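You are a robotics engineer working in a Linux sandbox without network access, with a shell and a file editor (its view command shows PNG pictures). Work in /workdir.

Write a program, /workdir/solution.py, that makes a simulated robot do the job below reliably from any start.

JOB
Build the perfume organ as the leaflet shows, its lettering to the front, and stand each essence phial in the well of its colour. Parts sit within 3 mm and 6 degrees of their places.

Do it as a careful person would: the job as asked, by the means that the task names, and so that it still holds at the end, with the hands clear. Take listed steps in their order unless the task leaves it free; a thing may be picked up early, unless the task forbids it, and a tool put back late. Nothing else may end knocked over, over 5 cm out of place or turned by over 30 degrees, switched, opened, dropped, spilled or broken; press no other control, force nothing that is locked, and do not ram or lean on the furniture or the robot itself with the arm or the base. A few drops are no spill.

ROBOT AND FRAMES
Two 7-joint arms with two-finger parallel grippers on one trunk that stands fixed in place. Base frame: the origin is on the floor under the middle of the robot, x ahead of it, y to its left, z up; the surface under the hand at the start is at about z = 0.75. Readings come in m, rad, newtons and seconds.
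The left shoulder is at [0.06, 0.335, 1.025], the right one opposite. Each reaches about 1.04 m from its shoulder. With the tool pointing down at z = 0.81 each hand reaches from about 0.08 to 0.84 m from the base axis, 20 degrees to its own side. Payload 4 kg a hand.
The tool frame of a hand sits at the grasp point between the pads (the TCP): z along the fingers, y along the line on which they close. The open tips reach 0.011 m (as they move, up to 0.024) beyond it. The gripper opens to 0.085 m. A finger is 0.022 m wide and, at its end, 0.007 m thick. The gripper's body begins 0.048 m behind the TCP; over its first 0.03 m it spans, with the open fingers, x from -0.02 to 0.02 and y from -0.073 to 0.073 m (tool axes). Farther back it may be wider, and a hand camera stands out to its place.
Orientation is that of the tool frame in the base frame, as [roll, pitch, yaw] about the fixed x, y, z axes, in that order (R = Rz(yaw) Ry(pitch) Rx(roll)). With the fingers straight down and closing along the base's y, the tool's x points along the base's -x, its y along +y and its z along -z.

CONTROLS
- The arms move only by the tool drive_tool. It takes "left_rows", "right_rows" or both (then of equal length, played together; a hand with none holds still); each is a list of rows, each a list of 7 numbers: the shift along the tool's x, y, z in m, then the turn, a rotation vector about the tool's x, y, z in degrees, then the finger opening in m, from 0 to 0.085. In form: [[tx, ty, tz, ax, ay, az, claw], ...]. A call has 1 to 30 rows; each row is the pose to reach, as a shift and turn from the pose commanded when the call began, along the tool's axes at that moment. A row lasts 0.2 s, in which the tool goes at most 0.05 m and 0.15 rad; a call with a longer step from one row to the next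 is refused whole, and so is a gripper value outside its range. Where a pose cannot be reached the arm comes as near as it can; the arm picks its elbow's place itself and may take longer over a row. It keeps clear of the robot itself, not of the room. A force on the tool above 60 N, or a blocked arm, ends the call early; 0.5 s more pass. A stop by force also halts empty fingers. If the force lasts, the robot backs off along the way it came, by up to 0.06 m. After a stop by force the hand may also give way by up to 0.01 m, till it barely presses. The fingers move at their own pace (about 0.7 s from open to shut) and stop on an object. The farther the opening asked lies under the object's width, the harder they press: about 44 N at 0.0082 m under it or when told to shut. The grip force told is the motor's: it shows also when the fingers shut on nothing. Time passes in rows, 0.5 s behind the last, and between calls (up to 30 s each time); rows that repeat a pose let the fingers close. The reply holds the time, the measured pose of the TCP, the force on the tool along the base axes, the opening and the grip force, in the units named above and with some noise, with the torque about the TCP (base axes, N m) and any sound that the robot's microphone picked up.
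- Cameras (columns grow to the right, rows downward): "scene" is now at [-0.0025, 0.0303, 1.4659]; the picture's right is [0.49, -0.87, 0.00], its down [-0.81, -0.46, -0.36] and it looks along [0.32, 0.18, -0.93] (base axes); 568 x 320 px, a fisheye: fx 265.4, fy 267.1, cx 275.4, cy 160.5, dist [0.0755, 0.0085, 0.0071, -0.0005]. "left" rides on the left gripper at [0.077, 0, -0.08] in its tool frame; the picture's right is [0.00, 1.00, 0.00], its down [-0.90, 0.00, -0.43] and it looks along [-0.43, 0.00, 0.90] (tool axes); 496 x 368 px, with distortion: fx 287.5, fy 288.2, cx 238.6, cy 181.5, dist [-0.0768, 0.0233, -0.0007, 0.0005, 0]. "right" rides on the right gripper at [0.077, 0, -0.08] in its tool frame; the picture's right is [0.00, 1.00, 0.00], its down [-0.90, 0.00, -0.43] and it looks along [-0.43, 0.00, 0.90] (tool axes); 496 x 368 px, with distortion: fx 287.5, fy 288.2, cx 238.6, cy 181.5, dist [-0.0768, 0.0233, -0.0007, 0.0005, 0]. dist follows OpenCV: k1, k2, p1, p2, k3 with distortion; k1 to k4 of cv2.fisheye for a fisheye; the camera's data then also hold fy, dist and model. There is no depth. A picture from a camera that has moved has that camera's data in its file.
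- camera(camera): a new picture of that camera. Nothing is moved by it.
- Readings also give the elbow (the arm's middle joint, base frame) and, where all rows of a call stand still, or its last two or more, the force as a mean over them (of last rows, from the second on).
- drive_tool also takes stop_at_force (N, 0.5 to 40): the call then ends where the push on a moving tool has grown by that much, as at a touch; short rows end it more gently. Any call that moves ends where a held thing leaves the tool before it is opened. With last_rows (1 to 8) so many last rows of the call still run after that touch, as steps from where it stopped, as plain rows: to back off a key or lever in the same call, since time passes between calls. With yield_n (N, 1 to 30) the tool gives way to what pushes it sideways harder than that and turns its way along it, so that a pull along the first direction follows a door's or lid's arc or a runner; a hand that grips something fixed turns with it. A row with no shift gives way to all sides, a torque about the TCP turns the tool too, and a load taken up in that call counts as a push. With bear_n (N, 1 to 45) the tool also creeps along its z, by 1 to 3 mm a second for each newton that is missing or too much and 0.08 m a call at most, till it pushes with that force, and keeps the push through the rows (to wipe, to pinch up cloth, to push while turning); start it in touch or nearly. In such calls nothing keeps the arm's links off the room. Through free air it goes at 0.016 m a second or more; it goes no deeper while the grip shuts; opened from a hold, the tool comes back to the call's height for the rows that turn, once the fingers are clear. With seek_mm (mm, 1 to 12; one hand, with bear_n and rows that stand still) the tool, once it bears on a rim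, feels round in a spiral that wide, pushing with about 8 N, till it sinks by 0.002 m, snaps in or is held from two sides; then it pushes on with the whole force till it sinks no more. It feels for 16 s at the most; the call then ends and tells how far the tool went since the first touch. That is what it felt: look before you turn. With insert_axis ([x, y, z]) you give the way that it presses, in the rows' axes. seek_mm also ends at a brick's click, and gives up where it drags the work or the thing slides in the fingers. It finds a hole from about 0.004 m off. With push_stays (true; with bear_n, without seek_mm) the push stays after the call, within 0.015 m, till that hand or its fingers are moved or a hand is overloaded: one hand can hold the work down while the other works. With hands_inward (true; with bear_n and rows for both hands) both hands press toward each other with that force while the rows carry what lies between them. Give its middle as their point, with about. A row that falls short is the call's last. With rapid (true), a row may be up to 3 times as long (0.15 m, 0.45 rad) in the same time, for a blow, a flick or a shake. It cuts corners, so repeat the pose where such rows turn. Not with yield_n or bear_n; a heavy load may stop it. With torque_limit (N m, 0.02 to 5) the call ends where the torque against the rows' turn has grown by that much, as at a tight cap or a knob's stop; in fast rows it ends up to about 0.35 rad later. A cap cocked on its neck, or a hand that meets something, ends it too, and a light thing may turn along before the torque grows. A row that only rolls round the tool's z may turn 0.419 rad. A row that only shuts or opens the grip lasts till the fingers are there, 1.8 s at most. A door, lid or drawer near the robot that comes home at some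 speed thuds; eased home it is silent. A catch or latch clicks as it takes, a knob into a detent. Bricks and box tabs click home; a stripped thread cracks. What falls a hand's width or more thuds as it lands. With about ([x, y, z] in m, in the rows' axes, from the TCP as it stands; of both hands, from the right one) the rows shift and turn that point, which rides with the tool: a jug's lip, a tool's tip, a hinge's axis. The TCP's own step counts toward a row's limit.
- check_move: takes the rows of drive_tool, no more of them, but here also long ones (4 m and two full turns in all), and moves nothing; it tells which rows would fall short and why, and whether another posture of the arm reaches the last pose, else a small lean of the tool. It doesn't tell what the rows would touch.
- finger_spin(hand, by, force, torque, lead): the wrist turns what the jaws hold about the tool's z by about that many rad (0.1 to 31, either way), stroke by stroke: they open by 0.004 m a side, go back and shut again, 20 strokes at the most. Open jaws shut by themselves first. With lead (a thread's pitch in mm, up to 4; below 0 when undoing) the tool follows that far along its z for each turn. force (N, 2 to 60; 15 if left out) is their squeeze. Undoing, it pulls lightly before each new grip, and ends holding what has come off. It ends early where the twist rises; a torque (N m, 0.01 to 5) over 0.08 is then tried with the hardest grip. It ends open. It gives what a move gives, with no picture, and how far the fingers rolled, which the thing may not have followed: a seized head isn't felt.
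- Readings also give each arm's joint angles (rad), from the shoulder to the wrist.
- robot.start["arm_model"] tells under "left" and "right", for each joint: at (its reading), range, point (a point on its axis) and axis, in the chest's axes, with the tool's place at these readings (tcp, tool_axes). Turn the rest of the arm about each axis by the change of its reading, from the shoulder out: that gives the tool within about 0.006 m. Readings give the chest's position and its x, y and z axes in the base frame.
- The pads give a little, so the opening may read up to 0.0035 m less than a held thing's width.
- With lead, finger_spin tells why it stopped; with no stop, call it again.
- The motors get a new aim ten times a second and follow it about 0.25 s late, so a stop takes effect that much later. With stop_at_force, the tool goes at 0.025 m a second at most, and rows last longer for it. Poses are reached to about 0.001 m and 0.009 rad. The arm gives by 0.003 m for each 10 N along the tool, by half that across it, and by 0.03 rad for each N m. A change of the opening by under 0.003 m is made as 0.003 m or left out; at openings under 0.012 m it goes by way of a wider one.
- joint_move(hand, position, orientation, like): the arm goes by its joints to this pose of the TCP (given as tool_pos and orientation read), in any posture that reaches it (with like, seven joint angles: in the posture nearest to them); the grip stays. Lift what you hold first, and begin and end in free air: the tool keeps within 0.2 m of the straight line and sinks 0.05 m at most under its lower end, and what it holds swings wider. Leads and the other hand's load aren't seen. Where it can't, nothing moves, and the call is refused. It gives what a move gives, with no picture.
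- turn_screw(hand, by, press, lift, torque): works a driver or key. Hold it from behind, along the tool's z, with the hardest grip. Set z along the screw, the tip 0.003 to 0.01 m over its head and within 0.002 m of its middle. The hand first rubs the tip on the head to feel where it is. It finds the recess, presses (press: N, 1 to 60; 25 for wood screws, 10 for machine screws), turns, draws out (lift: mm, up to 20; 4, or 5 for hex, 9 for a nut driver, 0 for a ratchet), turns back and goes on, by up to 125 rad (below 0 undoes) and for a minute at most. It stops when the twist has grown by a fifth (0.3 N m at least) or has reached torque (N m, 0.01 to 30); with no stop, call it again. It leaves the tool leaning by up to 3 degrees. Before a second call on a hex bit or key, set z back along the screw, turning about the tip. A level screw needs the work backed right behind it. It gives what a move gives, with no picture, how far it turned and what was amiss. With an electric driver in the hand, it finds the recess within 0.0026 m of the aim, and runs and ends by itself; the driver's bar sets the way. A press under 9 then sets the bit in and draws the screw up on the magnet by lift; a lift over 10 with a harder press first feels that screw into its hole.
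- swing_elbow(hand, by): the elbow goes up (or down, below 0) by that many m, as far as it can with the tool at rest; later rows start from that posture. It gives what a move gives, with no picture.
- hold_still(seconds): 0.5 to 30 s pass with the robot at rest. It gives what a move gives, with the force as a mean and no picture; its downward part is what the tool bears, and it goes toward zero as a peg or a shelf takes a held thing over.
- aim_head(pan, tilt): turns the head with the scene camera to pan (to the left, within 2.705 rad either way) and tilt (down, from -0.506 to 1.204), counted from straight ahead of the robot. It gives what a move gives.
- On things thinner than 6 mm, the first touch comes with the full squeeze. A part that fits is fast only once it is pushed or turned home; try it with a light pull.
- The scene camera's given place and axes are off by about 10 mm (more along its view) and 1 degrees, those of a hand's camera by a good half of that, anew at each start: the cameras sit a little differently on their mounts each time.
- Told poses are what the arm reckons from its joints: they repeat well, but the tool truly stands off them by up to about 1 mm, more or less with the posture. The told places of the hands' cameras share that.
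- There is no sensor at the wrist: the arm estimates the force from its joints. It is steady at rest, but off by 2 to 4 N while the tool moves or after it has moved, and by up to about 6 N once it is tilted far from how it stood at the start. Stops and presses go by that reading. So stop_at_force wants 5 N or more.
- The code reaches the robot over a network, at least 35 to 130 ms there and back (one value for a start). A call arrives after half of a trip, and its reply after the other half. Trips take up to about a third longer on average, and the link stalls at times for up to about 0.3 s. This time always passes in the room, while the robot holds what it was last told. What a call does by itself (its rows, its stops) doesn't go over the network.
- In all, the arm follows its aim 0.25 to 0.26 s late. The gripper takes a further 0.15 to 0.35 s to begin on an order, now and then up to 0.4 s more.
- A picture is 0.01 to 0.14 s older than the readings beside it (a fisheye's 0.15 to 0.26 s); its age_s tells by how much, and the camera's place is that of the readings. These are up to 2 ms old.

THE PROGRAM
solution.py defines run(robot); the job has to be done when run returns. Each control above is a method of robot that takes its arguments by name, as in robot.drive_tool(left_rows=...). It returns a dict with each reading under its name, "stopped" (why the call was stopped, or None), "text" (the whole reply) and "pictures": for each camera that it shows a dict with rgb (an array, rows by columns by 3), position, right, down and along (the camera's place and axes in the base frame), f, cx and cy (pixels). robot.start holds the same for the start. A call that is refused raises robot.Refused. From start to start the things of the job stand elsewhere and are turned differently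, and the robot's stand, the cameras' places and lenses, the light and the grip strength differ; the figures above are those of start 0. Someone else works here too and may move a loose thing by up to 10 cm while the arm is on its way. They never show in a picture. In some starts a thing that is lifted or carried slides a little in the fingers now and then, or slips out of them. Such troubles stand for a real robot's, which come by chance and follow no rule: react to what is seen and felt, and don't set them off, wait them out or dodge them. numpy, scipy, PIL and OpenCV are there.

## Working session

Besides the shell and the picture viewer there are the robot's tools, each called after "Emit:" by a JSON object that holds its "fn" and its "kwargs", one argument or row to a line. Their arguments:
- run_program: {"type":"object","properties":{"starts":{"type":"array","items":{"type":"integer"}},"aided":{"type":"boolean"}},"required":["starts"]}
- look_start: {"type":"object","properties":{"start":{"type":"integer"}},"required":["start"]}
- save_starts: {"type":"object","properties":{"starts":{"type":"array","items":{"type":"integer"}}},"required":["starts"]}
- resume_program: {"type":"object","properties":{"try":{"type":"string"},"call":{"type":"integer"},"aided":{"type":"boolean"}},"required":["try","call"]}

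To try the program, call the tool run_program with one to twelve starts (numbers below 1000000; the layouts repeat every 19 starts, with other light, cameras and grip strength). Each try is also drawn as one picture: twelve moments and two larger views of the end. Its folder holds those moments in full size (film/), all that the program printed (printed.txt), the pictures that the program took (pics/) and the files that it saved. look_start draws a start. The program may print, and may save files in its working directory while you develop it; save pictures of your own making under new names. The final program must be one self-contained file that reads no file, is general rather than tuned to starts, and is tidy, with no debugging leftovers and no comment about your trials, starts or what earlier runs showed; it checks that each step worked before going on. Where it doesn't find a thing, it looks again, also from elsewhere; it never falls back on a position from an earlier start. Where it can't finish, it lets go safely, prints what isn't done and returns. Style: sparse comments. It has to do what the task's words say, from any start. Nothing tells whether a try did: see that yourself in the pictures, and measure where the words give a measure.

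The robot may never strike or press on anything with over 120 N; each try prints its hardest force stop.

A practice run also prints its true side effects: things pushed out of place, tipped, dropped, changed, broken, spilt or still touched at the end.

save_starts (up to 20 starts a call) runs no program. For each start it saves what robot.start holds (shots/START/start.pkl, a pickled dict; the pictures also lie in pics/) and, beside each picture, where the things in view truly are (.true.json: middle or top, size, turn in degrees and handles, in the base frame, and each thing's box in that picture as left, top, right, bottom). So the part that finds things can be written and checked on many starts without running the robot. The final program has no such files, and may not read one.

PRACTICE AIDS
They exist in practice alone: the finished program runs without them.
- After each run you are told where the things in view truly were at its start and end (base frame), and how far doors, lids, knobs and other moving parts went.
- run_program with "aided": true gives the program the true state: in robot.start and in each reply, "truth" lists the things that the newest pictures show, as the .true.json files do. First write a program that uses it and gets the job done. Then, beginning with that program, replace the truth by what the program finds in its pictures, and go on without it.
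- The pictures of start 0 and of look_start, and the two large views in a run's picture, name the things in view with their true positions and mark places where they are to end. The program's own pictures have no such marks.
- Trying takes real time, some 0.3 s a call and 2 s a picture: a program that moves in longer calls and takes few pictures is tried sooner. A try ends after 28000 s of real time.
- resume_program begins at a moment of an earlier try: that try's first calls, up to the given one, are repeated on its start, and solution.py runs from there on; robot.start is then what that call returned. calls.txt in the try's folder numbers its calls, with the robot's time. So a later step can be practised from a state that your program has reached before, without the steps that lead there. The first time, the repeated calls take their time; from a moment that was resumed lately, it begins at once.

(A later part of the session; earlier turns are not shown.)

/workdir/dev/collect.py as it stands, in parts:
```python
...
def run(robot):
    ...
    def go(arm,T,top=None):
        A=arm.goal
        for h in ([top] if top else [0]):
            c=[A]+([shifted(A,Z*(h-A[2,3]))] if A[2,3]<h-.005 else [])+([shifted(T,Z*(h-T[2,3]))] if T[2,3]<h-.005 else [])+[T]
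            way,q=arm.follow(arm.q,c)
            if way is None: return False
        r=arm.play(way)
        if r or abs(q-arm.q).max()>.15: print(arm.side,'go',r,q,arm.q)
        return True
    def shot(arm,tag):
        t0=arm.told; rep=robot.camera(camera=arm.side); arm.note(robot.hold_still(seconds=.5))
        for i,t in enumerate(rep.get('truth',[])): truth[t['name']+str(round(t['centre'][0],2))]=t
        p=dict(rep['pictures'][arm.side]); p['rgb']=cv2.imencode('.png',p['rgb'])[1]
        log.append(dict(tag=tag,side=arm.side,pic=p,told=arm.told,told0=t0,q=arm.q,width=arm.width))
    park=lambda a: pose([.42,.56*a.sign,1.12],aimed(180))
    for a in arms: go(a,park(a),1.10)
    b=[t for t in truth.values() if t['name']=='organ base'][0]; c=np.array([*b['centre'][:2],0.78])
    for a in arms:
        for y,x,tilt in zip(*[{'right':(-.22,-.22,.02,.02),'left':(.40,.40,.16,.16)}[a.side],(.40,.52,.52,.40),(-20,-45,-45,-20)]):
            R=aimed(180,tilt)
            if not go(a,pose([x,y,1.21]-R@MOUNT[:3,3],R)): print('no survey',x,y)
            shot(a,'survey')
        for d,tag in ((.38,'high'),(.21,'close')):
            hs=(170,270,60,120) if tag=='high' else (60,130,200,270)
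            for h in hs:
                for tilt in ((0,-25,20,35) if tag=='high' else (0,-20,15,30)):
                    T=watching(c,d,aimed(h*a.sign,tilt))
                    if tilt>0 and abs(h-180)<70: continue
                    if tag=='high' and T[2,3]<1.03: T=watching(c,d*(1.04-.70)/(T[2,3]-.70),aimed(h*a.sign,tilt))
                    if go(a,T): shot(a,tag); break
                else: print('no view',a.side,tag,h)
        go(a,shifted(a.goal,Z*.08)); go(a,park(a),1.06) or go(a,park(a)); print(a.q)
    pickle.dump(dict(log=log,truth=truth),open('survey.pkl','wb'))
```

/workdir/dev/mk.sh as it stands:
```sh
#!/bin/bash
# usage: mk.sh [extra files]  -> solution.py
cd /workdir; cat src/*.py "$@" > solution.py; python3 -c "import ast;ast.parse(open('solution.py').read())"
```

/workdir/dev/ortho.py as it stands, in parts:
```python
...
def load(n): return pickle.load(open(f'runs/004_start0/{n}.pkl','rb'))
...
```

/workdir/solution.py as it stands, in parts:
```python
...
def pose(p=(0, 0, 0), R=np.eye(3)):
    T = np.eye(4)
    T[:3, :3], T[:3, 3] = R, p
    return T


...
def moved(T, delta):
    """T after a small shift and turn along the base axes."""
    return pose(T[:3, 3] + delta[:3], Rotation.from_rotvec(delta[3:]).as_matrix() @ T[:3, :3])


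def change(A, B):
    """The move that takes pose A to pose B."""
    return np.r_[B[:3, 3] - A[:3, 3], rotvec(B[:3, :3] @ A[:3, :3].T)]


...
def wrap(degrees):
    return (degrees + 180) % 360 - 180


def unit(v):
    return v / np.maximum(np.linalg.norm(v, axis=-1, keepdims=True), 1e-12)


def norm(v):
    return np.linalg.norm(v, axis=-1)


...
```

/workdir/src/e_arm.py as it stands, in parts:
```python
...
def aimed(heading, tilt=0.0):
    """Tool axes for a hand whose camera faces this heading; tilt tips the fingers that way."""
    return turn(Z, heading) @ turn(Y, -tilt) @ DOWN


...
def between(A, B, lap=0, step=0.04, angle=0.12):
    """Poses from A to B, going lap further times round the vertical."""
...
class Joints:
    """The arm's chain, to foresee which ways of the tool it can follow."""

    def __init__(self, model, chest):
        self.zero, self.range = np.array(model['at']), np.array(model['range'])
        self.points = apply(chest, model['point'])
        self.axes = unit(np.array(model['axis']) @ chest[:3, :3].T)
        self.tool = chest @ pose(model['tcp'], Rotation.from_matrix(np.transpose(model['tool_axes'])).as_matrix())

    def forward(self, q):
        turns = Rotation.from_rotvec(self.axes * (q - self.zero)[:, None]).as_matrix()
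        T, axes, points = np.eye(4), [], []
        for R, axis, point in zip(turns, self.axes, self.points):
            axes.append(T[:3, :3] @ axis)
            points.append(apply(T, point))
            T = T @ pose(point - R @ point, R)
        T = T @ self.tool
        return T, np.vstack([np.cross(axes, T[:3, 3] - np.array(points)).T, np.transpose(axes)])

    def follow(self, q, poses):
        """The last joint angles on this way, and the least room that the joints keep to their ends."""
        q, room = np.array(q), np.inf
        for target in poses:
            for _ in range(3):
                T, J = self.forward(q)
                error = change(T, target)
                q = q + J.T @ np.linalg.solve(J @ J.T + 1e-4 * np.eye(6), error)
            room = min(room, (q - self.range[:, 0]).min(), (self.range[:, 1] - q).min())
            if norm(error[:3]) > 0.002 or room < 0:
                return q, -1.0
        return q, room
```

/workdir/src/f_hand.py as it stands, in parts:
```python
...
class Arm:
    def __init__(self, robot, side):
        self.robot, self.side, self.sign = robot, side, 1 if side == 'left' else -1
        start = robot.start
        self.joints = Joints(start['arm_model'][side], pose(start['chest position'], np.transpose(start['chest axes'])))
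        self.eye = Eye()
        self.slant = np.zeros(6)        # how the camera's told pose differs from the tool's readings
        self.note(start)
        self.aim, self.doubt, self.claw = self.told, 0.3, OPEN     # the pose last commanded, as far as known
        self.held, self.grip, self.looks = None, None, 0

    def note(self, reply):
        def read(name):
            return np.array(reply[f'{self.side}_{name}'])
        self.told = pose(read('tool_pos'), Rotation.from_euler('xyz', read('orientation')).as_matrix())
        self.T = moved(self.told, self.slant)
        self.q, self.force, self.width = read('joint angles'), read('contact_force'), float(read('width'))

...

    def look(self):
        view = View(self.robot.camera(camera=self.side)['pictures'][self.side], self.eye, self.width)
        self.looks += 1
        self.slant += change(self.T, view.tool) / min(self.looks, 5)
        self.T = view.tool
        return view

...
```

```bash
cd /workdir && python3 - <<'E'
p='src/e_arm.py'; s=open(p).read()
s=s.replace('''    def __init__(self, model, chest):
''','''    def __init__(self, model, chest, sign):
        self.sign = sign
''')
s=s.replace('''    def forward(self, q):
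''','''    def chain(self, q):
''')
s=s.replace('''        T = T @ self.tool
        return T, np.vstack([np.cross(axes, T[:3, 3] - np.array(points)).T, np.transpose(axes)])
''','''        return T @ self.tool, np.array(axes), np.array(points)

    def forward(self, q):
        T, axes, points = self.chain(q)
        return T, np.vstack([np.cross(axes, T[:3, 3] - points).T, axes.T])

    def swivel(self, q):
        """By how many degrees the elbow leans outward from its highest place."""
        _, shoulder, _, elbow, _, wrist, _ = self.chain(q)[2]
        side = unit(np.cross(Z, wrist - shoulder))
        up = unit(np.cross(wrist - shoulder, side))
        return np.degrees(np.arctan2(self.sign * side @ (elbow - shoulder), up @ (elbow - shoulder)))

    def posture(self, T, swivel):
        """Joint angles for pose T with the elbow leaning so, or None."""
        x, y, _ = T[:3, 3] - 0.3 * T[:3, 2] - self.points[1]
        q = np.array([-self.sign * np.arctan2(y, x) - 0.5, 0.6, -0.8, 1.4, 0.4, 1.4, 0.0])
        start = self.forward(q)[0]
        for target in between(start, T, step=0.08, angle=0.3) + [T] * 5:
            F, J = self.forward(q)
            lean = self.swivel(q)
            slope = [(self.swivel(q + 1e-4 * e) - lean) / 1e-4 for e in np.eye(7)[:4]] + [0] * 3
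            error = np.r_[change(F, target), np.clip(swivel - lean, -10, 10)]
            J = np.vstack([J, slope])
            q = q + J.T @ np.linalg.solve(J @ J.T + 1e-4 * np.eye(7), error)
        q = np.radians(wrap(np.degrees(q)))
        return q if norm(error[:6]) < 0.002 and self.room(q) > 0.06 else None

    def room(self, q):
        return min((q - self.range[:, 0]).min(), (self.range[:, 1] - q).min())
''')
s=s.replace("room = min(room, (q - self.range[:, 0]).min(), (self.range[:, 1] - q).min())","room = min(room, self.room(q))")
open(p,'w').write(s)
p='src/f_hand.py'; s=open(p).read()
s=s.replace("        self.joints = Joints(start['arm_model'][side], pose(start['chest position'], np.transpose(start['chest axes'])))\n",
"""        chest = pose(start['chest position'], np.transpose(start['chest axes']))
        self.joints = Joints(start['arm_model'][side], chest, self.sign)
""")
s=s.replace('''    def look(self):''','''    def unwind(self, T):
        """Goes to T by the joints, into an easy posture; for free air only."""
        q = self.joints.posture(T, 30)
        if q is None:
            return
        T = moved(T, -self.slant)
        try:
            self.note(self.robot.joint_move(hand=self.side, position=T[:3, 3].tolist(), like=q.tolist(),
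                                            orientation=Rotation.from_matrix(T[:3, :3]).as_euler('xyz').tolist()))
        except self.robot.Refused:
            return
        self.aim, self.doubt = self.told, 1.0

    def look(self):''')
open(p,'w').write(s)
p='dev/collect.py'; s=open(p).read()
s=s.replace("""        if r or abs(q-arm.q).max()>.15: print(arm.side,'go',r,q,arm.q)
""","""        if r or abs(q-arm.q).max()>.15: print(arm.side,'go',r,q,arm.q)
        sw=arm.joints.swivel(arm.q); sws.append(int(sw))
        if not 0<sw<65 and T[2,3]>1.03: arm.unwind(T); sws.append('->%d'%arm.joints.swivel(arm.q))
""").replace("log=[]","log=[]; sws=[]")
s=s.replace("""        for y,x,tilt in zip(*[{'right':(-.22,-.22,.02,.02),'left':(.40,.40,.16,.16)}[a.side],(.40,.52,.52,.40),(-20,-45,-45,-20)]):
            R=aimed(180,tilt)
""","""        for x,y in zip((.42,.54,.42,.54),{'right':(-.28,-.18,-.05,.05),'left':(.48,.38,.25,.15)}[a.side]):
            R=aimed(90*a.sign,-25)
""")
s=s.replace("        for d,tag in ((.38","""        if go(a,pose([.45,.1+.1*a.sign,1.12],aimed(20*a.sign,15))): shot(a,'ahead')
        for d,tag in ((.38""")
s=s.replace("hs=(170,270,60,120) if tag=='high' else (60,130,200,270)","hs=(20,110,190,260) if tag=='high' else (260,190,110,20)")
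s=s.replace("print(a.q)","print(*sws); sws.clear()").replace("1.21]","1.20]")
open(p,'w').write(s)
E
dev/mk.sh dev/collect.py; cat > /tmp/t.py <<'E'
import pickle,time
from solution import *
np.set_printoptions(precision=2,suppress=True,linewidth=150)
s=pickle.load(open(f'shots/0/start.pkl','rb'))
chest=pose(s['chest position'],np.array(s['chest axes']).T)
for side,sg in (('right',-1),('left',1)):
  J=Joints(s['arm_model'][side],chest,sg)
  for p,h in (([.42,.56],180),([.45,-.1],0),([.25,.3],90),([.6,0.1],270),([.3,0],200)):
    t=time.time(); q=J.posture(pose([p[0],p[1]*sg,1.0],aimed(h*sg)),30); print(side,q,q is not None and J.swivel(q),round(time.time()-t,3))
E
python3 /tmp/t.py
```

```text
right [-1.23  0.51 -1.02  1.59  0.45  1.29  0.14] 30.000000000000018 0.006
right [ 0.55  0.78 -0.68  0.99  0.46  1.51  2.04] 29.99999999999998 0.009
right [-1.71  0.41 -2.22  2.19  0.34  1.23  0.9 ] 30.000000000000576 0.006
right [ 0.13  0.79 -0.66  0.95  0.46  1.52 -2.23] 29.999999999999993 0.009
right [ 0.22  0.49 -1.08  1.65  0.45  1.27 -1.73] 29.99999999999996 0.008
left [-1.23  0.51 -1.02  1.59  0.45  1.29  0.14] 29.999999999999993 0.005
left [ 0.55  0.78 -0.68  0.98  0.46  1.51  2.04] 30.00000000000001 0.008
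left [-1.71  0.41 -2.22  2.19  0.35  1.23  0.9 ] 30.000000000000693 0.006
left [ 0.13  0.79 -0.66  0.95  0.46  1.52 -2.23] 30.000000000000085 0.009
left [ 0.22  0.49 -1.08  1.65  0.45  1.27 -1.73] 30.00000000000005 0.008
```

Emit:
{"fn": "run_program", "kwargs": {
  "starts": [19,22,30],
  "aided": true
}}

```text
start 19: the program ran to its end; ended at 140 s after 89 calls; force stops 0; side effects: none; picture: runs/008_start19/film.png
truly, at the start (base frame, m): organ base middle [0.388, 0.1, 0.77], turned -90.0 degrees; stepped cheek middle [0.476, -0.218, 0.845], turned -180.0 degrees; stepped cheek middle [0.528, -0.218, 0.845], turned -180.0 degrees; green tier middle [0.379, 0.39, 0.767], turned -90.0 degrees; brown essence phial middle [0.361, -0.272, 0.788], turned -69.0 degrees; black essence phial middle [0.303, -0.213, 0.788], turned -134.0 degrees; teal essence phial middle [0.419, -0.154, 0.788], turned -43.0 degrees; grey essence phial middle [0.361, -0.095, 0.788], turned -108.0 degrees; pink tier middle [0.455, 0.39, 0.767], turned -90.0 degrees; red essence phial middle [0.303, -0.095, 0.788], turned -160.0 degrees; purple essence phial middle [0.419, -0.272, 0.788], turned -17.0 degrees; pink essence phial middle [0.361, -0.154, 0.788], turned -95.0 degrees; blue essence phial middle [0.313, -0.26, 0.788], turned 116.0 degrees; cream tier middle [0.239, 0.363, 0.764], turned -91.0 degrees; yellow essence phial middle [0.419, -0.213, 0.788], turned -30.0 degrees; green essence phial middle [0.361, -0.213, 0.788], turned -82.0 degrees
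truly, at the end (base frame, m): organ base middle [0.388, 0.1, 0.77], turned -90.0 degrees; stepped cheek middle [0.476, -0.218, 0.845], turned -180.0 degrees; stepped cheek middle [0.528, -0.218, 0.845], turned -180.0 degrees; green tier middle [0.379, 0.39, 0.767], turned -90.0 degrees; brown essence phial middle [0.361, -0.272, 0.788], turned -69.0 degrees; black essence phial middle [0.303, -0.213, 0.788], turned -134.0 degrees; teal essence phial middle [0.419, -0.154, 0.788], turned -43.0 degrees; grey essence phial middle [0.361, -0.095, 0.788], turned -108.0 degrees; pink tier middle [0.455, 0.39, 0.767], turned -90.0 degrees; red essence phial middle [0.303, -0.095, 0.788], turned -160.0 degrees; purple essence phial middle [0.419, -0.272, 0.788], turned -17.0 degrees; pink essence phial middle [0.361, -0.154, 0.788], turned -95.0 degrees; blue essence phial middle [0.313, -0.26, 0.788], turned 116.0 degrees; cream tier middle [0.239, 0.363, 0.764], turned -91.0 degrees; yellow essence phial middle [0.419, -0.213, 0.788], turned -30.0 degrees; green essence phial middle [0.361, -0.213, 0.788], turned -82.0 degrees
17 1 24 33 21 34 31 38 28 15 3 3 16 32 48 50 17
left go None [-1.3   0.74 -1.66  1.27  0.77  1.85 -0.13] [-1.3   0.59 -1.41  1.27  0.6   1.73  0.03]
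8 12 5 14 6 10 11 2 -1 ->25 30 47 66 85 83 48

start 22: the program ran to its end; ended at 137 s after 89 calls; force stops 0; side effects: none; picture: runs/008_start22/film.png
truly, at the start (base frame, m): organ base middle [0.574, 0.036, 0.77], turned -2.0 degrees; stepped cheek middle [0.619, -0.277, 0.845], turned 180.0 degrees; stepped cheek middle [0.671, -0.277, 0.845], turned 180.0 degrees; green tier middle [0.524, 0.331, 0.767], turned -90.0 degrees; brown essence phial middle [0.504, -0.331, 0.788], turned -69.0 degrees; black essence phial middle [0.446, -0.272, 0.788], turned -134.0 degrees; teal essence phial middle [0.563, -0.213, 0.788], turned -43.0 degrees; grey essence phial middle [0.505, -0.154, 0.788], turned -108.0 degrees; pink tier middle [0.6, 0.331, 0.767], turned -90.0 degrees; red essence phial middle [0.447, -0.154, 0.788], turned -160.0 degrees; purple essence phial middle [0.562, -0.331, 0.788], turned -17.0 degrees; pink essence phial middle [0.505, -0.213, 0.788], turned -95.0 degrees; blue essence phial middle [0.446, -0.331, 0.788], turned -121.0 degrees; cream tier middle [0.448, 0.331, 0.767], turned -90.0 degrees; yellow essence phial middle [0.578, -0.288, 0.788], turned -81.0 degrees; green essence phial middle [0.504, -0.272, 0.788], turned -82.0 degrees
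truly, at the end (base frame, m): organ base middle [0.574, 0.036, 0.77], turned -2.0 degrees; stepped cheek middle [0.619, -0.277, 0.845], turned 180.0 degrees; stepped cheek middle [0.671, -0.277, 0.845], turned 180.0 degrees; green tier middle [0.524, 0.331, 0.767], turned -90.0 degrees; brown essence phial middle [0.504, -0.331, 0.788], turned -69.0 degrees; black essence phial middle [0.446, -0.272, 0.788], turned -134.0 degrees; teal essence phial middle [0.563, -0.213, 0.788], turned -43.0 degrees; grey essence phial middle [0.505, -0.154, 0.788], turned -108.0 degrees; pink tier middle [0.6, 0.331, 0.767], turned -90.0 degrees; red essence phial middle [0.447, -0.154, 0.788], turned -160.0 degrees; purple essence phial middle [0.562, -0.331, 0.788], turned -17.0 degrees; pink essence phial middle [0.505, -0.213, 0.788], turned -95.0 degrees; blue essence phial middle [0.446, -0.331, 0.788], turned -121.0 degrees; cream tier middle [0.448, 0.331, 0.767], turned -90.0 degrees; yellow essence phial middle [0.578, -0.288, 0.788], turned -81.0 degrees; green essence phial middle [0.504, -0.272, 0.788], turned -82.0 degrees
16 -1 ->27 21 32 21 33 31 41 28 5 3 2 15 27 42 43 8
58 58 46 48 40 54 40 14 13 13 26 41 56 55 20

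start 30: the program ran to its end; ended at 140 s after 90 calls; force stops 0; side effects: none; picture: runs/008_start30/film.png
truly, at the start (base frame, m): organ base middle [0.408, 0.011, 0.77], turned 175.0 degrees; stepped cheek middle [0.526, -0.318, 0.845], turned -180.0 degrees; stepped cheek middle [0.578, -0.318, 0.845], turned -180.0 degrees; green tier middle [0.429, 0.29, 0.767], turned -90.0 degrees; brown essence phial middle [0.399, -0.389, 0.788], turned 4.0 degrees; black essence phial middle [0.335, -0.313, 0.788], turned -164.0 degrees; teal essence phial middle [0.469, -0.254, 0.788], turned -43.0 degrees; grey essence phial middle [0.411, -0.195, 0.788], turned -108.0 degrees; pink tier middle [0.505, 0.29, 0.767], turned -90.0 degrees; red essence phial middle [0.353, -0.195, 0.788], turned -160.0 degrees; purple essence phial middle [0.466, -0.383, 0.788], turned 88.0 degrees; pink essence phial middle [0.411, -0.254, 0.788], turned -95.0 degrees; blue essence phial middle [0.353, -0.372, 0.788], turned -121.0 degrees; cream tier middle [0.353, 0.29, 0.767], turned -90.0 degrees; yellow essence phial middle [0.463, -0.332, 0.788], turned -162.0 degrees; green essence phial middle [0.411, -0.313, 0.788], turned -82.0 degrees
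truly, at the end (base frame, m): organ base middle [0.408, 0.011, 0.77], turned 175.0 degrees; stepped cheek middle [0.526, -0.318, 0.845], turned -180.0 degrees; stepped cheek middle [0.578, -0.318, 0.845], turned -180.0 degrees; green tier middle [0.429, 0.29, 0.767], turned -90.0 degrees; brown essence phial middle [0.399, -0.389, 0.788], turned 4.0 degrees; black essence phial middle [0.335, -0.313, 0.788], turned -164.0 degrees; teal essence phial middle [0.469, -0.254, 0.788], turned -43.0 degrees; grey essence phial middle [0.411, -0.195, 0.788], turned -108.0 degrees; pink tier middle [0.505, 0.29, 0.767], turned -90.0 degrees; red essence phial middle [0.353, -0.195, 0.788], turned -160.0 degrees; purple essence phial middle [0.466, -0.383, 0.788], turned 88.0 degrees; pink essence phial middle [0.411, -0.254, 0.788], turned -95.0 degrees; blue essence phial middle [0.353, -0.372, 0.788], turned -121.0 degrees; cream tier middle [0.353, 0.29, 0.767], turned -90.0 degrees; yellow essence phial middle [0.463, -0.332, 0.788], turned -162.0 degrees; green essence phial middle [0.411, -0.313, 0.788], turned -82.0 degrees
right go None [-1.31  0.73 -1.63  1.27  0.76  1.83 -0.11] [-1.31  0.61 -1.44  1.27  0.61  1.74  0.02]
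16 -6 ->27 22 32 21 33 31 31 22 9 0 ->29 31 46 62 79 79 50
59 59 46 49 39 44 32 18 5 8 19 36 54 54 28
```

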